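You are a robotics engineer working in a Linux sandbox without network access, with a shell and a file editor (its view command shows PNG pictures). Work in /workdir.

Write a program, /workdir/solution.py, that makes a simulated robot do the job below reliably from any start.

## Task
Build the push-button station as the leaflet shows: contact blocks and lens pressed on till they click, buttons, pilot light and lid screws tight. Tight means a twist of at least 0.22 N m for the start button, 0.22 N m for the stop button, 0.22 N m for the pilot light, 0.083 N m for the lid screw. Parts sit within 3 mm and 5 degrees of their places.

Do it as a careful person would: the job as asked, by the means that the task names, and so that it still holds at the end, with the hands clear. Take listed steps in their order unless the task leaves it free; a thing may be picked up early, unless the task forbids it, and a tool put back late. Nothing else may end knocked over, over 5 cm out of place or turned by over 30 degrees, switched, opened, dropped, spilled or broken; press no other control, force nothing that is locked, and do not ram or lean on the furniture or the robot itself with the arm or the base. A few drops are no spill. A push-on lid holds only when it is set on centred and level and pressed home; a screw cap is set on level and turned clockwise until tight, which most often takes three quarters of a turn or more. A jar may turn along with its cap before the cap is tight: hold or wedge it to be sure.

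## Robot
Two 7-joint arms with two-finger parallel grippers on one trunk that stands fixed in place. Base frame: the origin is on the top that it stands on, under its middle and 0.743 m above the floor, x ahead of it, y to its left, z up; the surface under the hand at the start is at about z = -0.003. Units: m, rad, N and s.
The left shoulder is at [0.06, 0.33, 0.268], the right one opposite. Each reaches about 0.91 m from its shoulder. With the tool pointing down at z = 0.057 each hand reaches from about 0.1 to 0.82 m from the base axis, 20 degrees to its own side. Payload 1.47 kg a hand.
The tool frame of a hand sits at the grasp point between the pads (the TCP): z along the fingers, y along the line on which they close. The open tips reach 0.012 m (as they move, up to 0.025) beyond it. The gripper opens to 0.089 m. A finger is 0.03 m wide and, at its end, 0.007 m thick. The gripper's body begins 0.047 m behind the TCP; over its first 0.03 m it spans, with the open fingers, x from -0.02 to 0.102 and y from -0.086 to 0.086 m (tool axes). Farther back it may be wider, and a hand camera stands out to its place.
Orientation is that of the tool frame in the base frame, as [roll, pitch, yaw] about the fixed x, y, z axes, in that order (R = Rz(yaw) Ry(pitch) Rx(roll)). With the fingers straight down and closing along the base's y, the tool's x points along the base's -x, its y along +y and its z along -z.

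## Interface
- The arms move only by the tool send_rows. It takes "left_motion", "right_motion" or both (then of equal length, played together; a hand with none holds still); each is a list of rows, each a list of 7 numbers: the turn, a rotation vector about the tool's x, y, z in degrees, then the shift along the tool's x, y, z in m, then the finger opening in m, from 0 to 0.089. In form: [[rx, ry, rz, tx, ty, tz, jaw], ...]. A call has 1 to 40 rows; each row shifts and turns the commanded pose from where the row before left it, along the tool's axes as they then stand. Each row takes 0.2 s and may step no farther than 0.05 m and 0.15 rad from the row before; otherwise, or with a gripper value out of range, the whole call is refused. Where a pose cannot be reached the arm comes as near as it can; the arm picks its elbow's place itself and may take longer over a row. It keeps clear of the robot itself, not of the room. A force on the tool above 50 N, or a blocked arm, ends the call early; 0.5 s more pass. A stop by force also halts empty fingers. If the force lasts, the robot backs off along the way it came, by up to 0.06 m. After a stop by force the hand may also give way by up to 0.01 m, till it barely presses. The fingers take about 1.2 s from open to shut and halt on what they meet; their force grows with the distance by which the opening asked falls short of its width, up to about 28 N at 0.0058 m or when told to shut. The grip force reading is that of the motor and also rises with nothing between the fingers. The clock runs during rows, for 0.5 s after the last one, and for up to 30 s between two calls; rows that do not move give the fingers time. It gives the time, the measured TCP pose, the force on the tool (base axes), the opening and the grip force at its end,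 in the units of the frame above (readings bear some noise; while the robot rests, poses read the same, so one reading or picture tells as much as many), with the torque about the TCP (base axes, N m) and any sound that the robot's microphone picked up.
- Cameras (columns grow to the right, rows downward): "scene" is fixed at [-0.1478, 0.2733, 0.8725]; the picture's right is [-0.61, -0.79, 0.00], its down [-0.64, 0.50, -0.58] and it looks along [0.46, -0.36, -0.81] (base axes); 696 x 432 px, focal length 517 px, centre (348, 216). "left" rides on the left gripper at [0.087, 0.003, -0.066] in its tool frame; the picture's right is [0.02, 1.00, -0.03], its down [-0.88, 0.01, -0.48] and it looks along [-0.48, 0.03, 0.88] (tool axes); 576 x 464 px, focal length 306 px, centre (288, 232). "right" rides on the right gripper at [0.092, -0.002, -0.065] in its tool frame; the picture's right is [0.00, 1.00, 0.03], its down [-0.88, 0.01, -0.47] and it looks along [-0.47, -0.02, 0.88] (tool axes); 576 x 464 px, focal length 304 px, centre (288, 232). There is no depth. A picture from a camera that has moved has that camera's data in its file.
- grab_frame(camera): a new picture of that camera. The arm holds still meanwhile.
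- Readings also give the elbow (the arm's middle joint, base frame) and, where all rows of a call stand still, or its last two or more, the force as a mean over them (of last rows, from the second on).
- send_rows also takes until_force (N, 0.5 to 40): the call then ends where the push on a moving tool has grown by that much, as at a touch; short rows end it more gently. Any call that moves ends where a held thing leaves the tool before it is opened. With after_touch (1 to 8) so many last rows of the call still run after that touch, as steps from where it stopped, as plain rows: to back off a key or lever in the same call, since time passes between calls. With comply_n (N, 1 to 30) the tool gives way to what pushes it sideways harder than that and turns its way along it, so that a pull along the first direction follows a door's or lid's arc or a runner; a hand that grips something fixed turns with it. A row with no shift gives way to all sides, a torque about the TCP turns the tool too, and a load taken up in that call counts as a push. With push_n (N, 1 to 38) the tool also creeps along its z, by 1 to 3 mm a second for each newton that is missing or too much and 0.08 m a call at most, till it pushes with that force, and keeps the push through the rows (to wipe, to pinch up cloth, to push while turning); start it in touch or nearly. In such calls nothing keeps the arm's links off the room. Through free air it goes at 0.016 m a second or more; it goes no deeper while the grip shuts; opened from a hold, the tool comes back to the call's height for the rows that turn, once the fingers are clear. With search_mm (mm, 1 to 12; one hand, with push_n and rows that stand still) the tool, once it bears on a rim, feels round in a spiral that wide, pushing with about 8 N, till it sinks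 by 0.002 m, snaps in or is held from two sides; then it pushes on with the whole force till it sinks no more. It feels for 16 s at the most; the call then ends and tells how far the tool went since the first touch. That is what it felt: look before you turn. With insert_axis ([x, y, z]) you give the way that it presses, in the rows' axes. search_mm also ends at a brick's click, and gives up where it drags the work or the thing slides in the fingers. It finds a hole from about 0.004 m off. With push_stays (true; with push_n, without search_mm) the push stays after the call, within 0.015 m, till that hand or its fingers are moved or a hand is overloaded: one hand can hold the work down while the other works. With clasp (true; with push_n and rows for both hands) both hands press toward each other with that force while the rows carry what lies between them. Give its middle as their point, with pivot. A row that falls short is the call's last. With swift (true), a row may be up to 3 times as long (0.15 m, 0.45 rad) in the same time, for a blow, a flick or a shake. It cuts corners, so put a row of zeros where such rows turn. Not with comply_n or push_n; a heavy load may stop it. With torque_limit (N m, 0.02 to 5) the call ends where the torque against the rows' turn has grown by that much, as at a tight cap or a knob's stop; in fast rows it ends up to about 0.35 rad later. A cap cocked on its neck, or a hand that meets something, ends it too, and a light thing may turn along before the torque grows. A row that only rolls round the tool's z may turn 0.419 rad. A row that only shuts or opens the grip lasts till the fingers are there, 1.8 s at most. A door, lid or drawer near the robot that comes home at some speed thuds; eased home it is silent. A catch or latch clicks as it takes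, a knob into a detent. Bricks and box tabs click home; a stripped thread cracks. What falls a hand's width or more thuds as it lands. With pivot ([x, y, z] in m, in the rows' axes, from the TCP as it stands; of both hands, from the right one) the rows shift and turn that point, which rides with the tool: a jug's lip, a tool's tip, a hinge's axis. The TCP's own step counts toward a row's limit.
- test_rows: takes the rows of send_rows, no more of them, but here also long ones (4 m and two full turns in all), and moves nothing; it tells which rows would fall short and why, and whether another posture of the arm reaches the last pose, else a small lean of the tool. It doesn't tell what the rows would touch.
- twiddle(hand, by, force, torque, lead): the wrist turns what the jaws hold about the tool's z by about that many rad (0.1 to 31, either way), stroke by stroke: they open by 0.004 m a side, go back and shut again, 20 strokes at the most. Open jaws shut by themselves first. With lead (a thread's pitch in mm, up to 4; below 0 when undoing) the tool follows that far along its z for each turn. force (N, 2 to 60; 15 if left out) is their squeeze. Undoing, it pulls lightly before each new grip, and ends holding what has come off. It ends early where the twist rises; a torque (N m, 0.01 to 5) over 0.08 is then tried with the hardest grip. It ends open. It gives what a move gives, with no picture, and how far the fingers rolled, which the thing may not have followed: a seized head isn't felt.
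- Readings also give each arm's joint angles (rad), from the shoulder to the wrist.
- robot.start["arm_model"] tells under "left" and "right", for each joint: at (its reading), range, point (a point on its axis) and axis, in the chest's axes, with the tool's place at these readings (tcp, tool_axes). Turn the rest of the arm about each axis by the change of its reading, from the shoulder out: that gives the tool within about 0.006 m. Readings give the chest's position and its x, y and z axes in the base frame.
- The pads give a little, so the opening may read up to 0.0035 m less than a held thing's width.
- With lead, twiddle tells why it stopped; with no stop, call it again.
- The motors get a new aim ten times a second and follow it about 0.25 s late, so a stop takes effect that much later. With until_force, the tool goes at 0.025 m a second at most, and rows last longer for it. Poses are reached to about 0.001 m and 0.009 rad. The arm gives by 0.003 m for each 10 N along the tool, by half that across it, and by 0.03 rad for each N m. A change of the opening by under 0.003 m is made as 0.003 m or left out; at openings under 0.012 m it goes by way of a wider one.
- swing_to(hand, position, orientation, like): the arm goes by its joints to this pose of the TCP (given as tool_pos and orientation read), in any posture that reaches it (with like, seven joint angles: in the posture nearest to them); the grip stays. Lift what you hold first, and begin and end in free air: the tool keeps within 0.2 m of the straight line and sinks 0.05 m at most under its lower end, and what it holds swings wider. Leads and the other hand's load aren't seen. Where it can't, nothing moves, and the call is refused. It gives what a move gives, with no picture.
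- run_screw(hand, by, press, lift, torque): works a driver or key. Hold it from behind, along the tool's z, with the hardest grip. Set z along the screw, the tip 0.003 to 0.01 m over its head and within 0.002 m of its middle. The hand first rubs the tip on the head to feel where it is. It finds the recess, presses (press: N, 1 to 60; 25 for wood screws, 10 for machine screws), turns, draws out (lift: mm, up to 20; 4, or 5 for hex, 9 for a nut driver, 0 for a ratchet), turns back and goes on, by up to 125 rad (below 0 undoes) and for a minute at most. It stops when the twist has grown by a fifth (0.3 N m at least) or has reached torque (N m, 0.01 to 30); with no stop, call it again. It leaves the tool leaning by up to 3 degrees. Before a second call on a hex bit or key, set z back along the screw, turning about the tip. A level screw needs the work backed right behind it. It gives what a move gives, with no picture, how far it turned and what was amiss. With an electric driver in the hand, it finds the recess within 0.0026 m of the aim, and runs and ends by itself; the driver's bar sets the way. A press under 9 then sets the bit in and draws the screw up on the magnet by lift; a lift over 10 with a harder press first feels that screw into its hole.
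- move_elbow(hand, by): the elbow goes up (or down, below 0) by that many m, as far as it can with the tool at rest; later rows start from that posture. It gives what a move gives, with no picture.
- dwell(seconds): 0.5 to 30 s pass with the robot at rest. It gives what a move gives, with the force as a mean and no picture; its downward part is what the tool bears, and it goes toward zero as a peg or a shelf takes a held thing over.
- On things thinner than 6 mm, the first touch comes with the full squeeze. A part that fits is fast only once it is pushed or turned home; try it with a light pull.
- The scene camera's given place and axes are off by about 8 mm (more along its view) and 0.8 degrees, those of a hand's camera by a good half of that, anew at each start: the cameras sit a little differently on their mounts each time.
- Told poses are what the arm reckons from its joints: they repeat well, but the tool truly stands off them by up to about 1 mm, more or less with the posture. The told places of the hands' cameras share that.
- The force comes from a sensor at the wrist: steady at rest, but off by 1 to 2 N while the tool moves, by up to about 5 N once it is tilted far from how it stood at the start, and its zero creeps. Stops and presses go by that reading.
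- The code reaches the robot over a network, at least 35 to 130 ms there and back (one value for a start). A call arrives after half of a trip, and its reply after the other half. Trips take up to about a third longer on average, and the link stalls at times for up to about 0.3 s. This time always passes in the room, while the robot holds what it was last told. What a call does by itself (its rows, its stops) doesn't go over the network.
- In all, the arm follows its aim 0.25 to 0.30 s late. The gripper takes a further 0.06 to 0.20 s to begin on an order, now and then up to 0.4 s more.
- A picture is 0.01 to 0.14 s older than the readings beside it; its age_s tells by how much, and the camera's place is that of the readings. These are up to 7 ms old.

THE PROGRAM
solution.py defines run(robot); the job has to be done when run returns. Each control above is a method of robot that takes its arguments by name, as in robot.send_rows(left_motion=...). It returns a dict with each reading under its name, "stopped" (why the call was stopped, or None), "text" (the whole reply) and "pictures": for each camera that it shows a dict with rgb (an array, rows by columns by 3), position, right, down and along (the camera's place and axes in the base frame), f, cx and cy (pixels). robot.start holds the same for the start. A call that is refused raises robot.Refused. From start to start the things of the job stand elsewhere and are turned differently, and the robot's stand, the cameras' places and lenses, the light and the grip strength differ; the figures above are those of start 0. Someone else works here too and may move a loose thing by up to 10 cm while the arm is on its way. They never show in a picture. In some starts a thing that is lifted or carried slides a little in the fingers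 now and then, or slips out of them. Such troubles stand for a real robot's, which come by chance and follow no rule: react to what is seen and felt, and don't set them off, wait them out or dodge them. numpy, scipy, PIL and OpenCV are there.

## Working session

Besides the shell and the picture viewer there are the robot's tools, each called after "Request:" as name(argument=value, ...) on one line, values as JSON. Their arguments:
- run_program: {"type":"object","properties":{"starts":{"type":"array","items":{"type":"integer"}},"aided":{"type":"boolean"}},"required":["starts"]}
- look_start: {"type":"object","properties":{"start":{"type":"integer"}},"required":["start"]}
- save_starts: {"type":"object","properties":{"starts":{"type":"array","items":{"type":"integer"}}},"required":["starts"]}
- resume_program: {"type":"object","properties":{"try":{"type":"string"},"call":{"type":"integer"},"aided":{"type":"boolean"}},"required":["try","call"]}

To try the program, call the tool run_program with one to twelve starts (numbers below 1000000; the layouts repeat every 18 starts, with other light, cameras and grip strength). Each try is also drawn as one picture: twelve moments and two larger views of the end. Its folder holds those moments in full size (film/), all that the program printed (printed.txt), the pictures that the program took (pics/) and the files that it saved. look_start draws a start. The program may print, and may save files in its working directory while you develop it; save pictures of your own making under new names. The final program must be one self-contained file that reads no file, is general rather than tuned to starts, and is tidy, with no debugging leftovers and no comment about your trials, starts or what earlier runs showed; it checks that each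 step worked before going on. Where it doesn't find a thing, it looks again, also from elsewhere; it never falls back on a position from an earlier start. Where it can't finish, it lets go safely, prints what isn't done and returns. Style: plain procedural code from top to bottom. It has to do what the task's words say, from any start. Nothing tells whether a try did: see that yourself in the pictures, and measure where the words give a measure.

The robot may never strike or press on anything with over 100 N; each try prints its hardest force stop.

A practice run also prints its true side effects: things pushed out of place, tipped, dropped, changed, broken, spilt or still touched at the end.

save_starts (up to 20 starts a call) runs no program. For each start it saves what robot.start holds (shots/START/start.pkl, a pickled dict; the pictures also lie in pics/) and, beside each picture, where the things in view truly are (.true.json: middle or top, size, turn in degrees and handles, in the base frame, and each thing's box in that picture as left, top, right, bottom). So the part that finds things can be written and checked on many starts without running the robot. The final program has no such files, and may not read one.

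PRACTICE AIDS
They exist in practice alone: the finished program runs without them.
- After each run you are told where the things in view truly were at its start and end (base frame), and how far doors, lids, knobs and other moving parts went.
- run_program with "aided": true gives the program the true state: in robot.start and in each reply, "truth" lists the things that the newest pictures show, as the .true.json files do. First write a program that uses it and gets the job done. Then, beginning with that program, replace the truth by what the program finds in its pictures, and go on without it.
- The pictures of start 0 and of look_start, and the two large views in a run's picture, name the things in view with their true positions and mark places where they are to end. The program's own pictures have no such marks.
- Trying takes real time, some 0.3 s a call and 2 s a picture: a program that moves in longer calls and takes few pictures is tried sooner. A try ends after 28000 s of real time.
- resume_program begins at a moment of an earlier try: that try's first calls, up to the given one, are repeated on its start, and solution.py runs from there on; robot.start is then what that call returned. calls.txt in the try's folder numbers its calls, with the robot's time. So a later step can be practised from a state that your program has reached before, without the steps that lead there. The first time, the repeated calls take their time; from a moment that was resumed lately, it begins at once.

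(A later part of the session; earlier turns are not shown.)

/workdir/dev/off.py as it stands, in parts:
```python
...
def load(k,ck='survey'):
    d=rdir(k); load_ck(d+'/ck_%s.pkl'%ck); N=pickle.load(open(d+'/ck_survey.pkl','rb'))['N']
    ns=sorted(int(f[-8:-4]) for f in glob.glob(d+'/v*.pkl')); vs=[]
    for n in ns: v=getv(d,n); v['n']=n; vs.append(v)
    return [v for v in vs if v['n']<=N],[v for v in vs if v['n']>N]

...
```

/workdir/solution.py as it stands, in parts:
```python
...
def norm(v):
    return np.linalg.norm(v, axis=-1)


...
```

View /workdir/v/end_0.png

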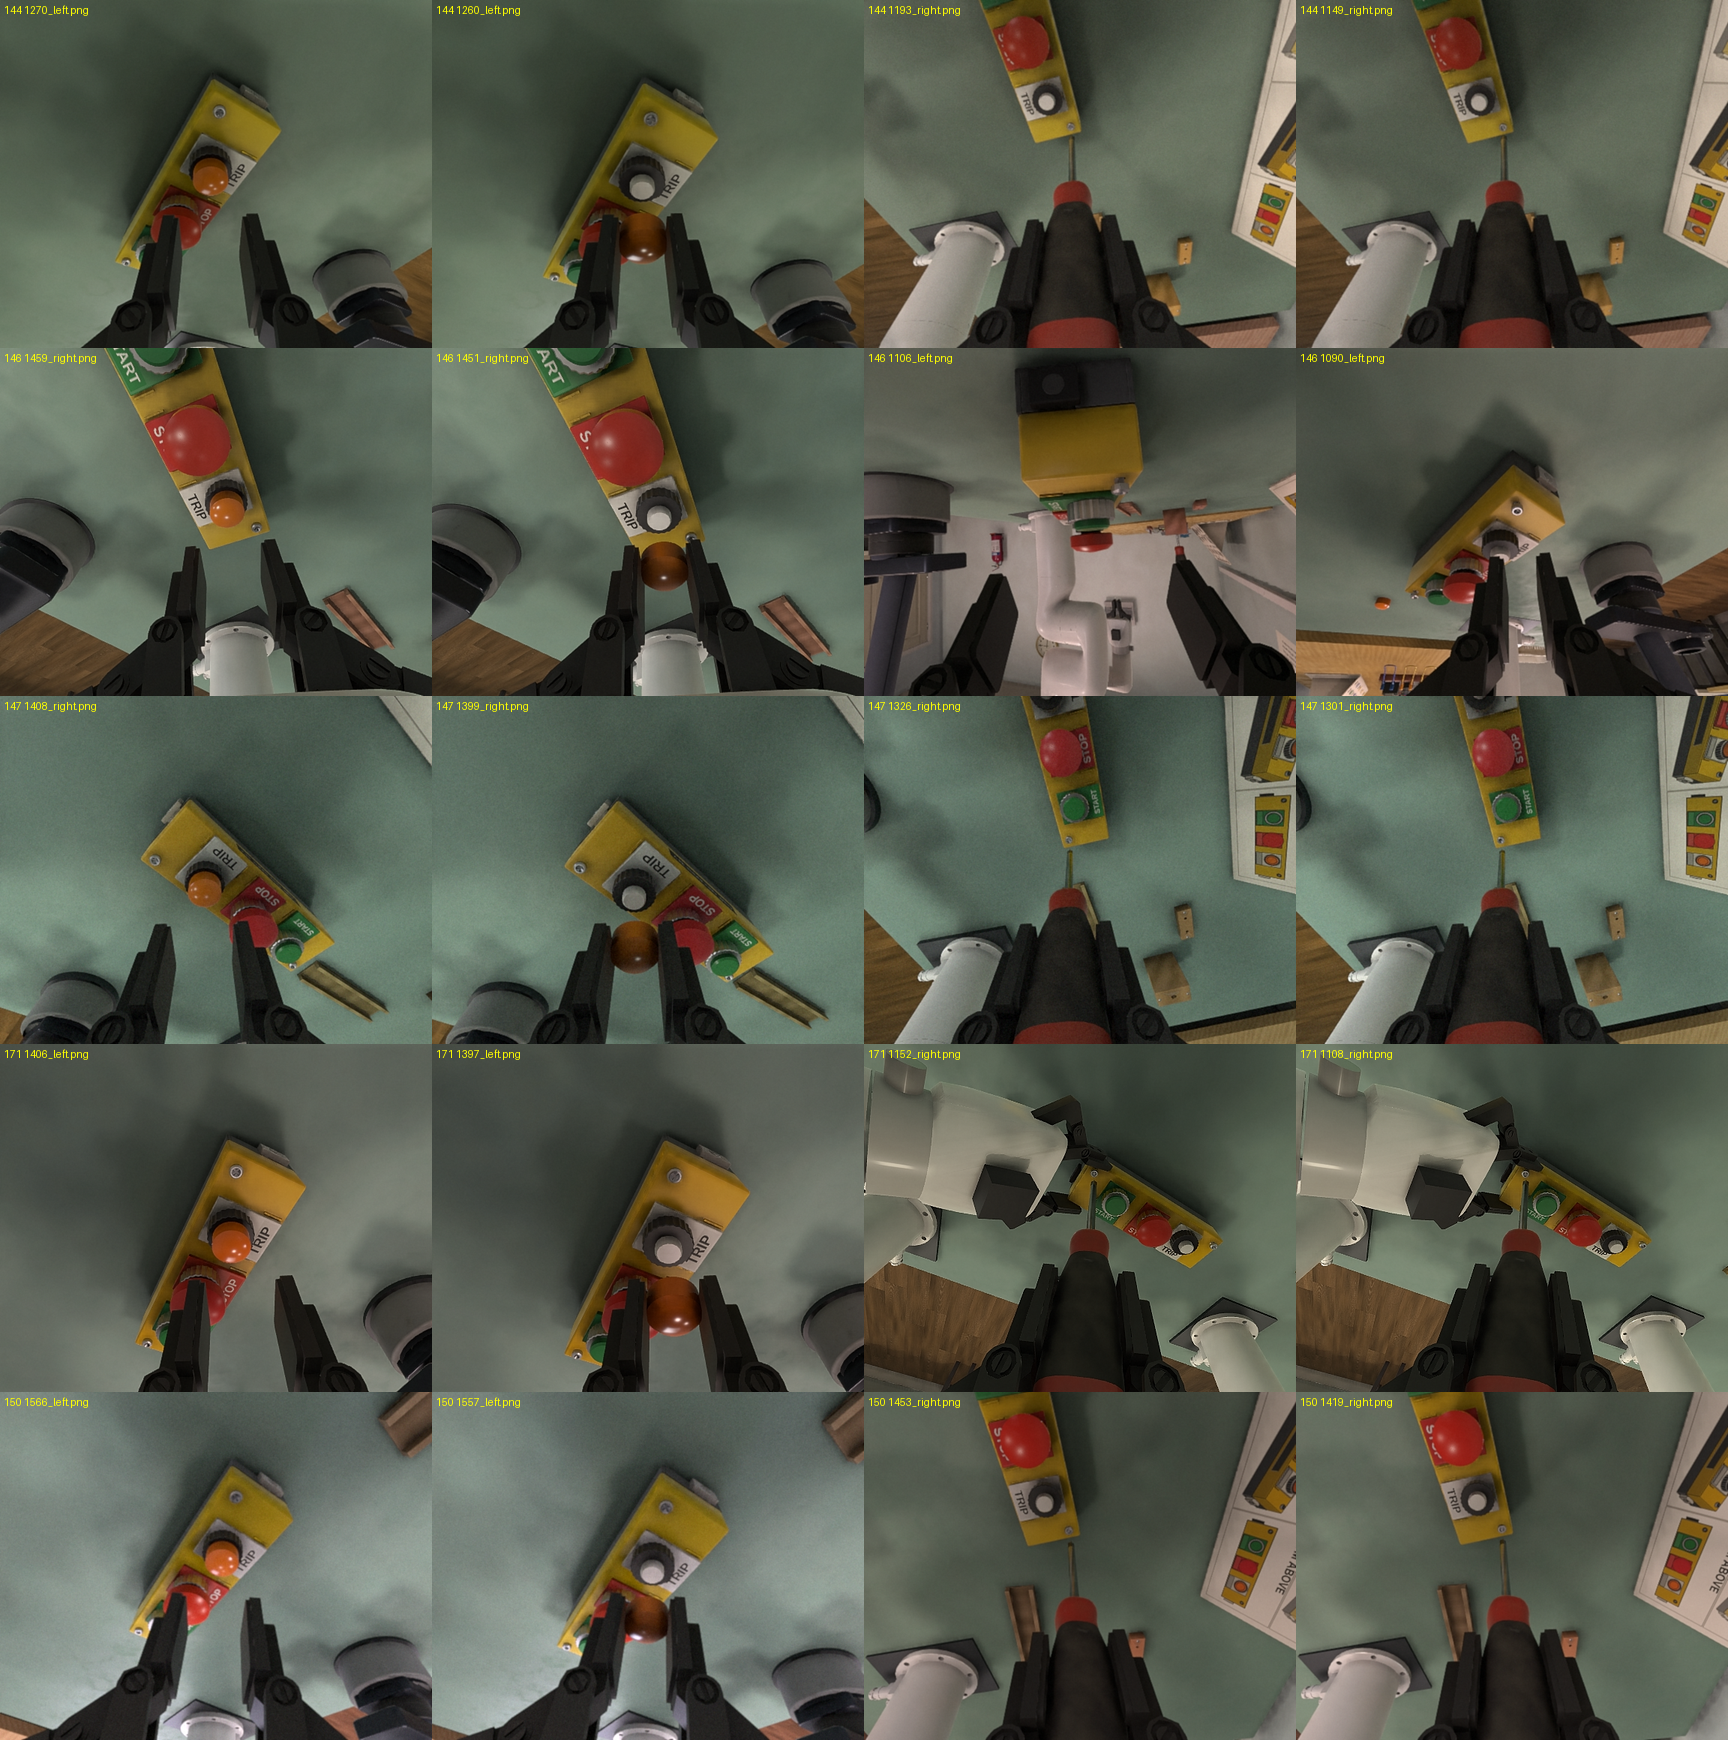

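View /workdir/v/end_1.png

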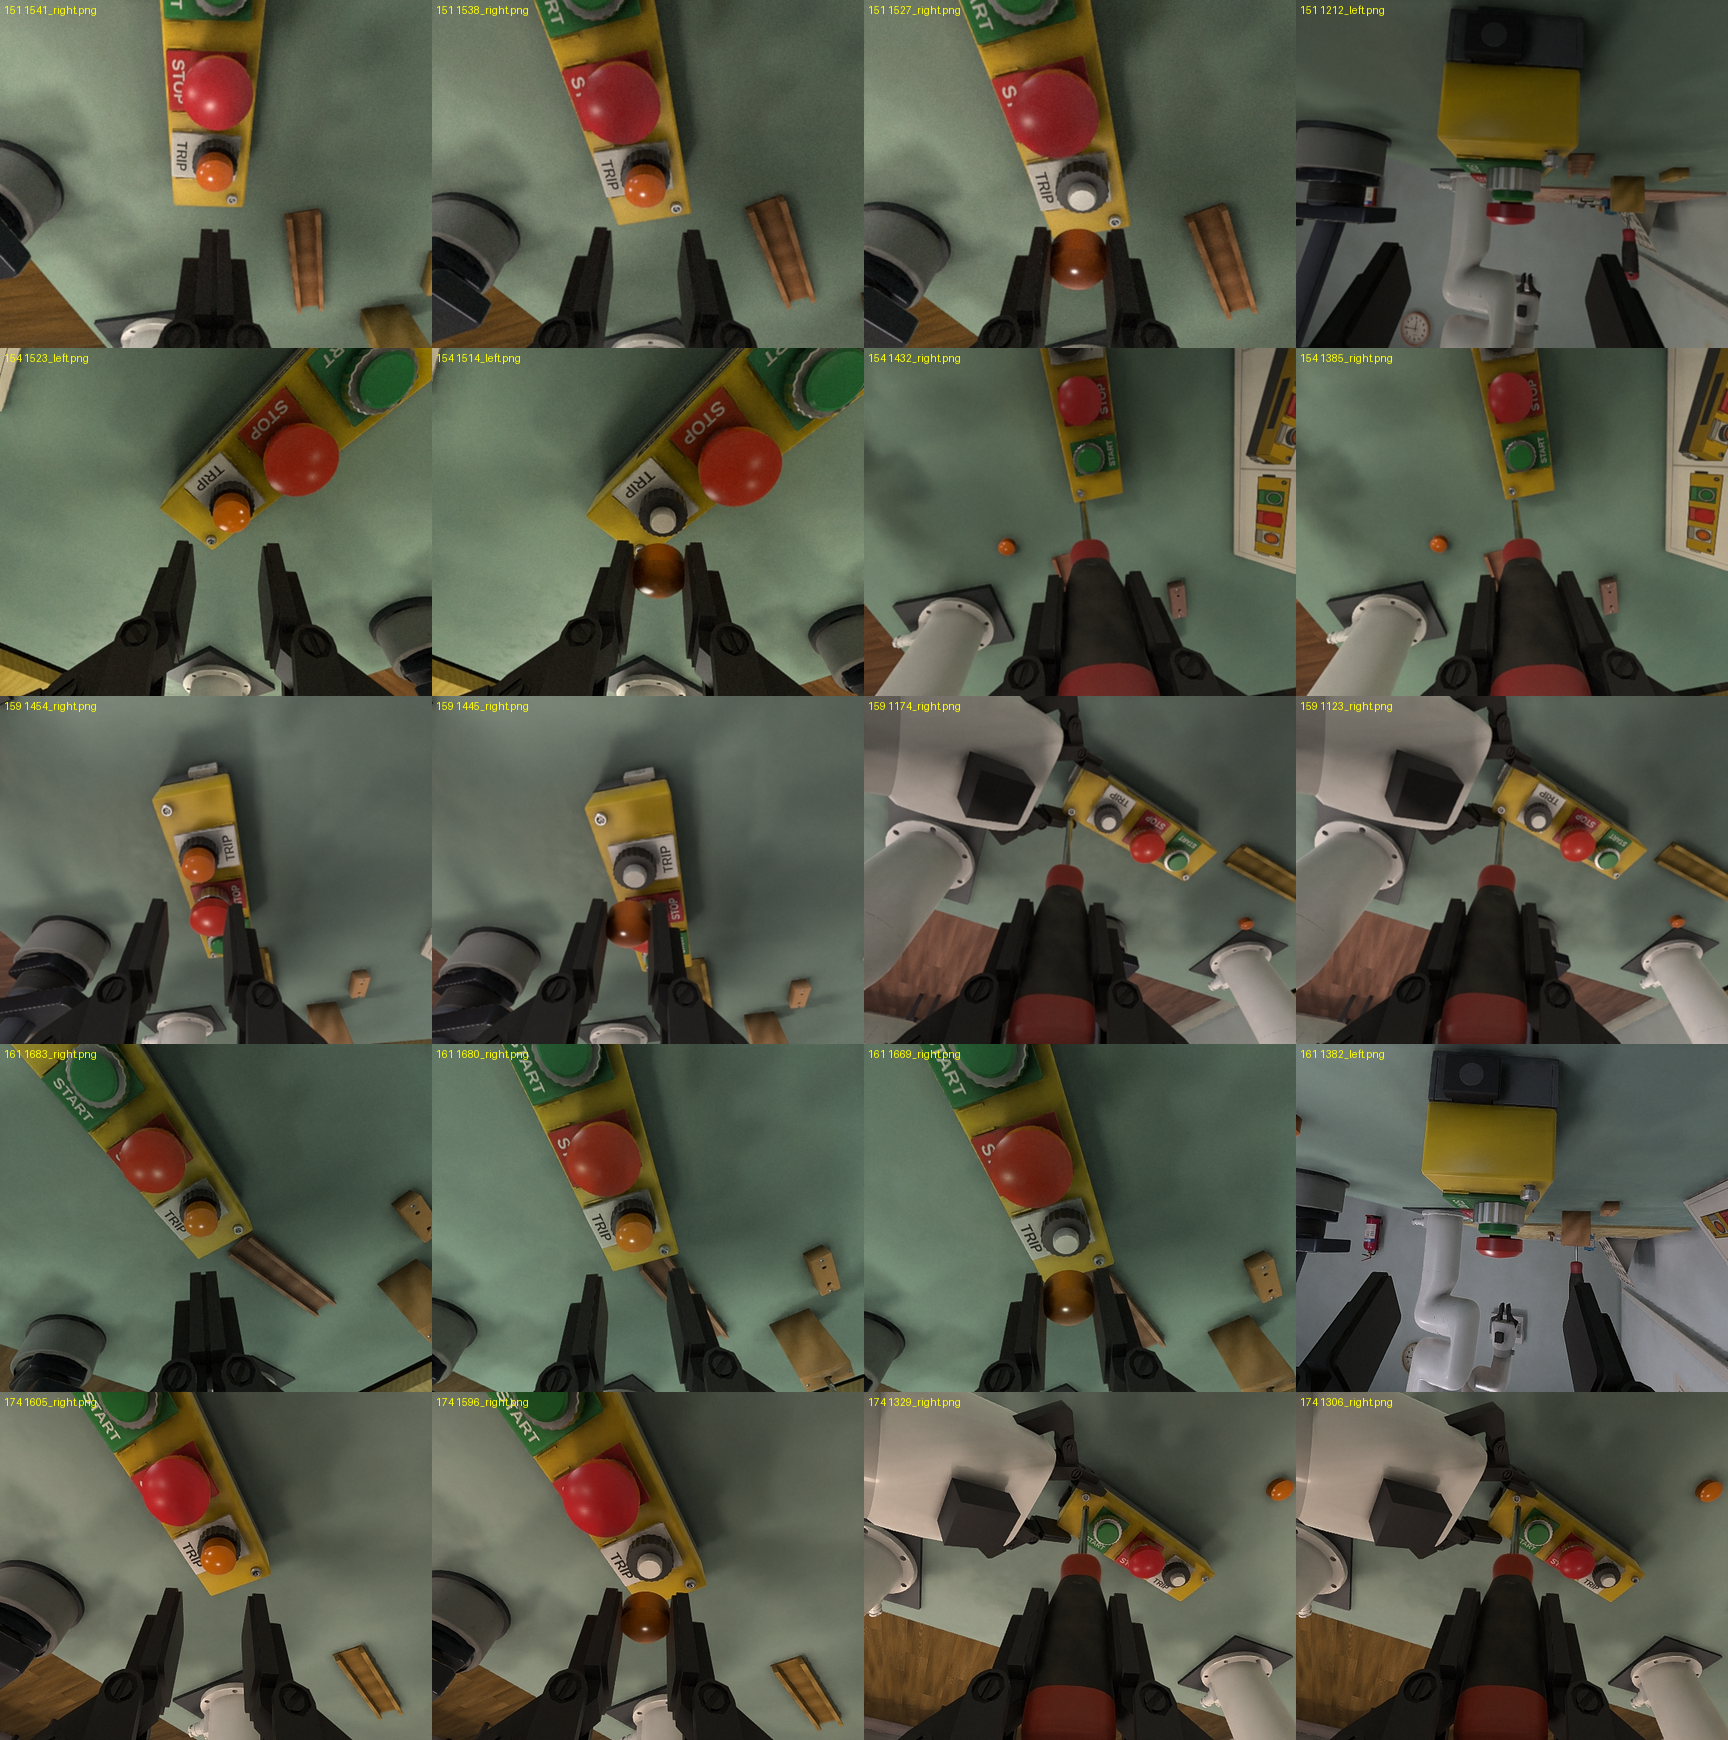

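```bash
cd /workdir && export OMP_NUM_THREADS=1 OPENBLAS_NUM_THREADS=1 && cat > dev/endgrom.py <<'E'
import glob,json,re,numpy as np
from PIL import Image,ImageDraw
B={144:(.289,-.036,.024,-89,-1),150:(.3,-.007,.022,-89,-1),159:(.248,.077,.023,85,-1),154:(.341,-.029,.018,90,1),174:(.25,-.002,.021,-102,1)}
sheet=Image.new('RGB',(5*300,3*300))
for c,(s,(x,y,z,a,e)) in enumerate(B.items()):
    ax=e*np.array([np.cos(np.radians(a)),np.sin(np.radians(a)),0]); g=np.array([x,y,z-.012])+.098*ax
    d=glob.glob(f'runs/06[12]_start{s}')[0]; r=0
    for f in sorted(glob.glob(d+'/pics/*.png'),key=lambda f:-int(re.findall(r'(\d+)_\w+\.png',f)[-1])):
        j=json.load(open(f[:-4]+'.json')); v=g-np.array(j['position']); w=v@j['along']
        if not 0<w<.35 or -v@ax/np.linalg.norm(v)<.15: continue
        u,t=j['cx']+j['f']*(v@j['right'])/w,j['cy']+j['f']*(v@j['down'])/w
        if not(20<u<556 and 10<t<300): continue
        h=j['f']*.045/w
        im=Image.open(f).convert('RGB').crop((int(u-h),int(t-h),int(u+h),int(t+h))).resize((300,300),Image.LANCZOS).point(lambda p:255*(p/255)**.65)
        ImageDraw.Draw(im).text((4,4),f'{s} {f.split("/")[-1]}',fill=(255,255,0)); sheet.paste(im,(c*300,r*300)); r+=1
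        if r==3: break
sheet.save('v/end_grommets.png')
E
python dev/endgrom.py; cmp solution.py old/solution_061.py && echo same; grep -nE "open\(|np\.load|pickle|imwrite|imread|truth|\.save\(" solution.py; grep -nE "^(import|from) " solution.py; grep -n "print(" solution.py; grep -niE "#.*(start [0-9]|trial|run [0-9]|debug|layout)" solution.py
```

```text
same
2:import itertools
4:import cv2
5:import numpy as np
6:from scipy.spatial.transform import Rotation
2615:        print("Setback:", setback)
2653:        print("Stopped:", reason)
2657:    print("Not done: " + ", ".join(undone) if undone else "The station is built.")
```

View /workdir/v/end_grommets.png

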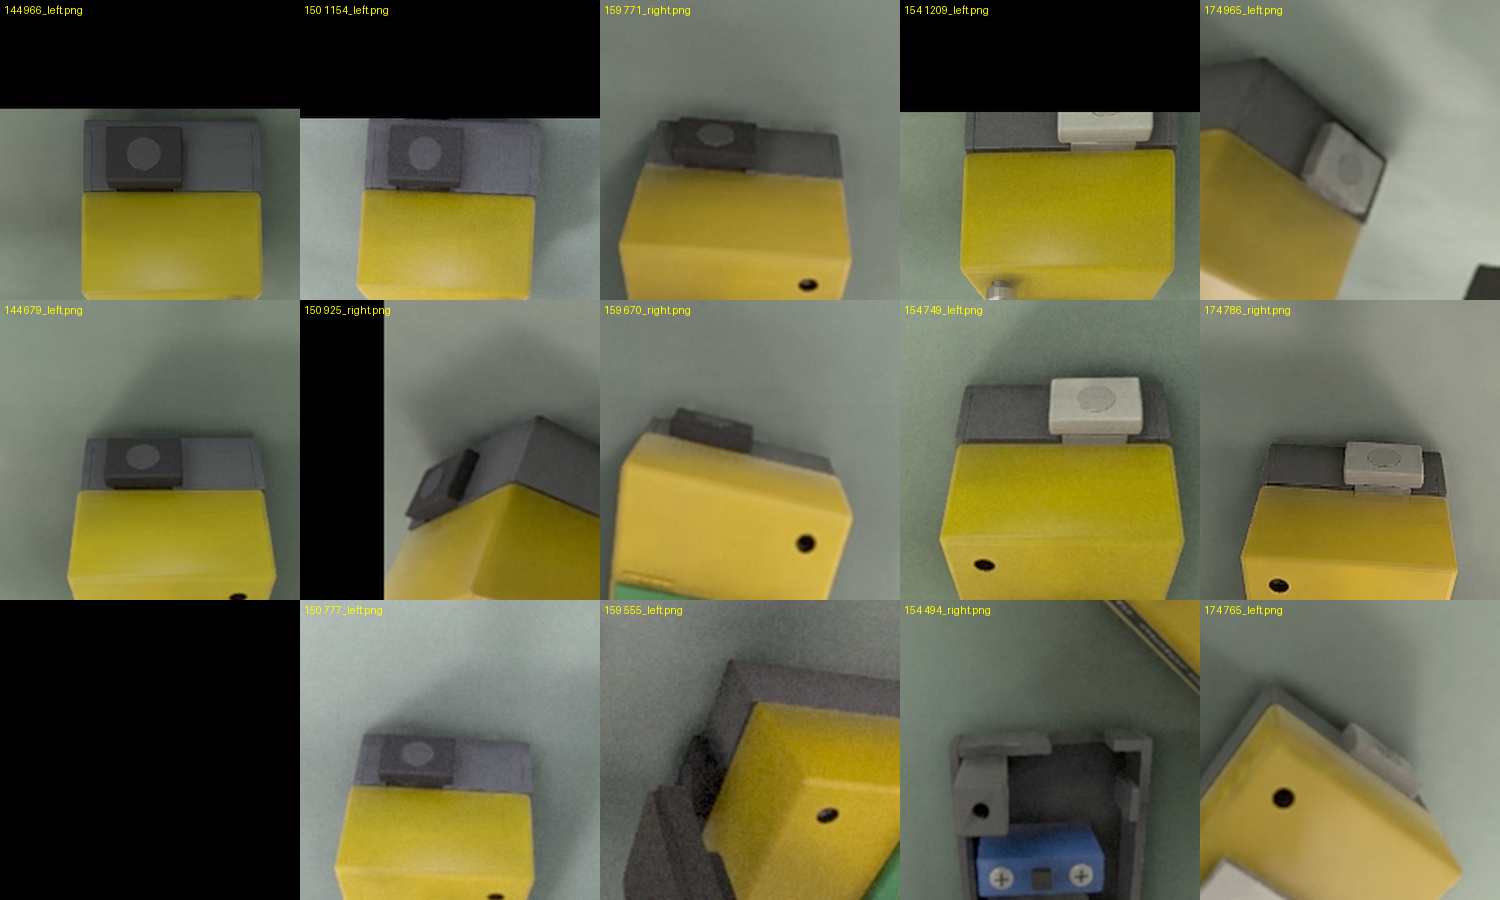

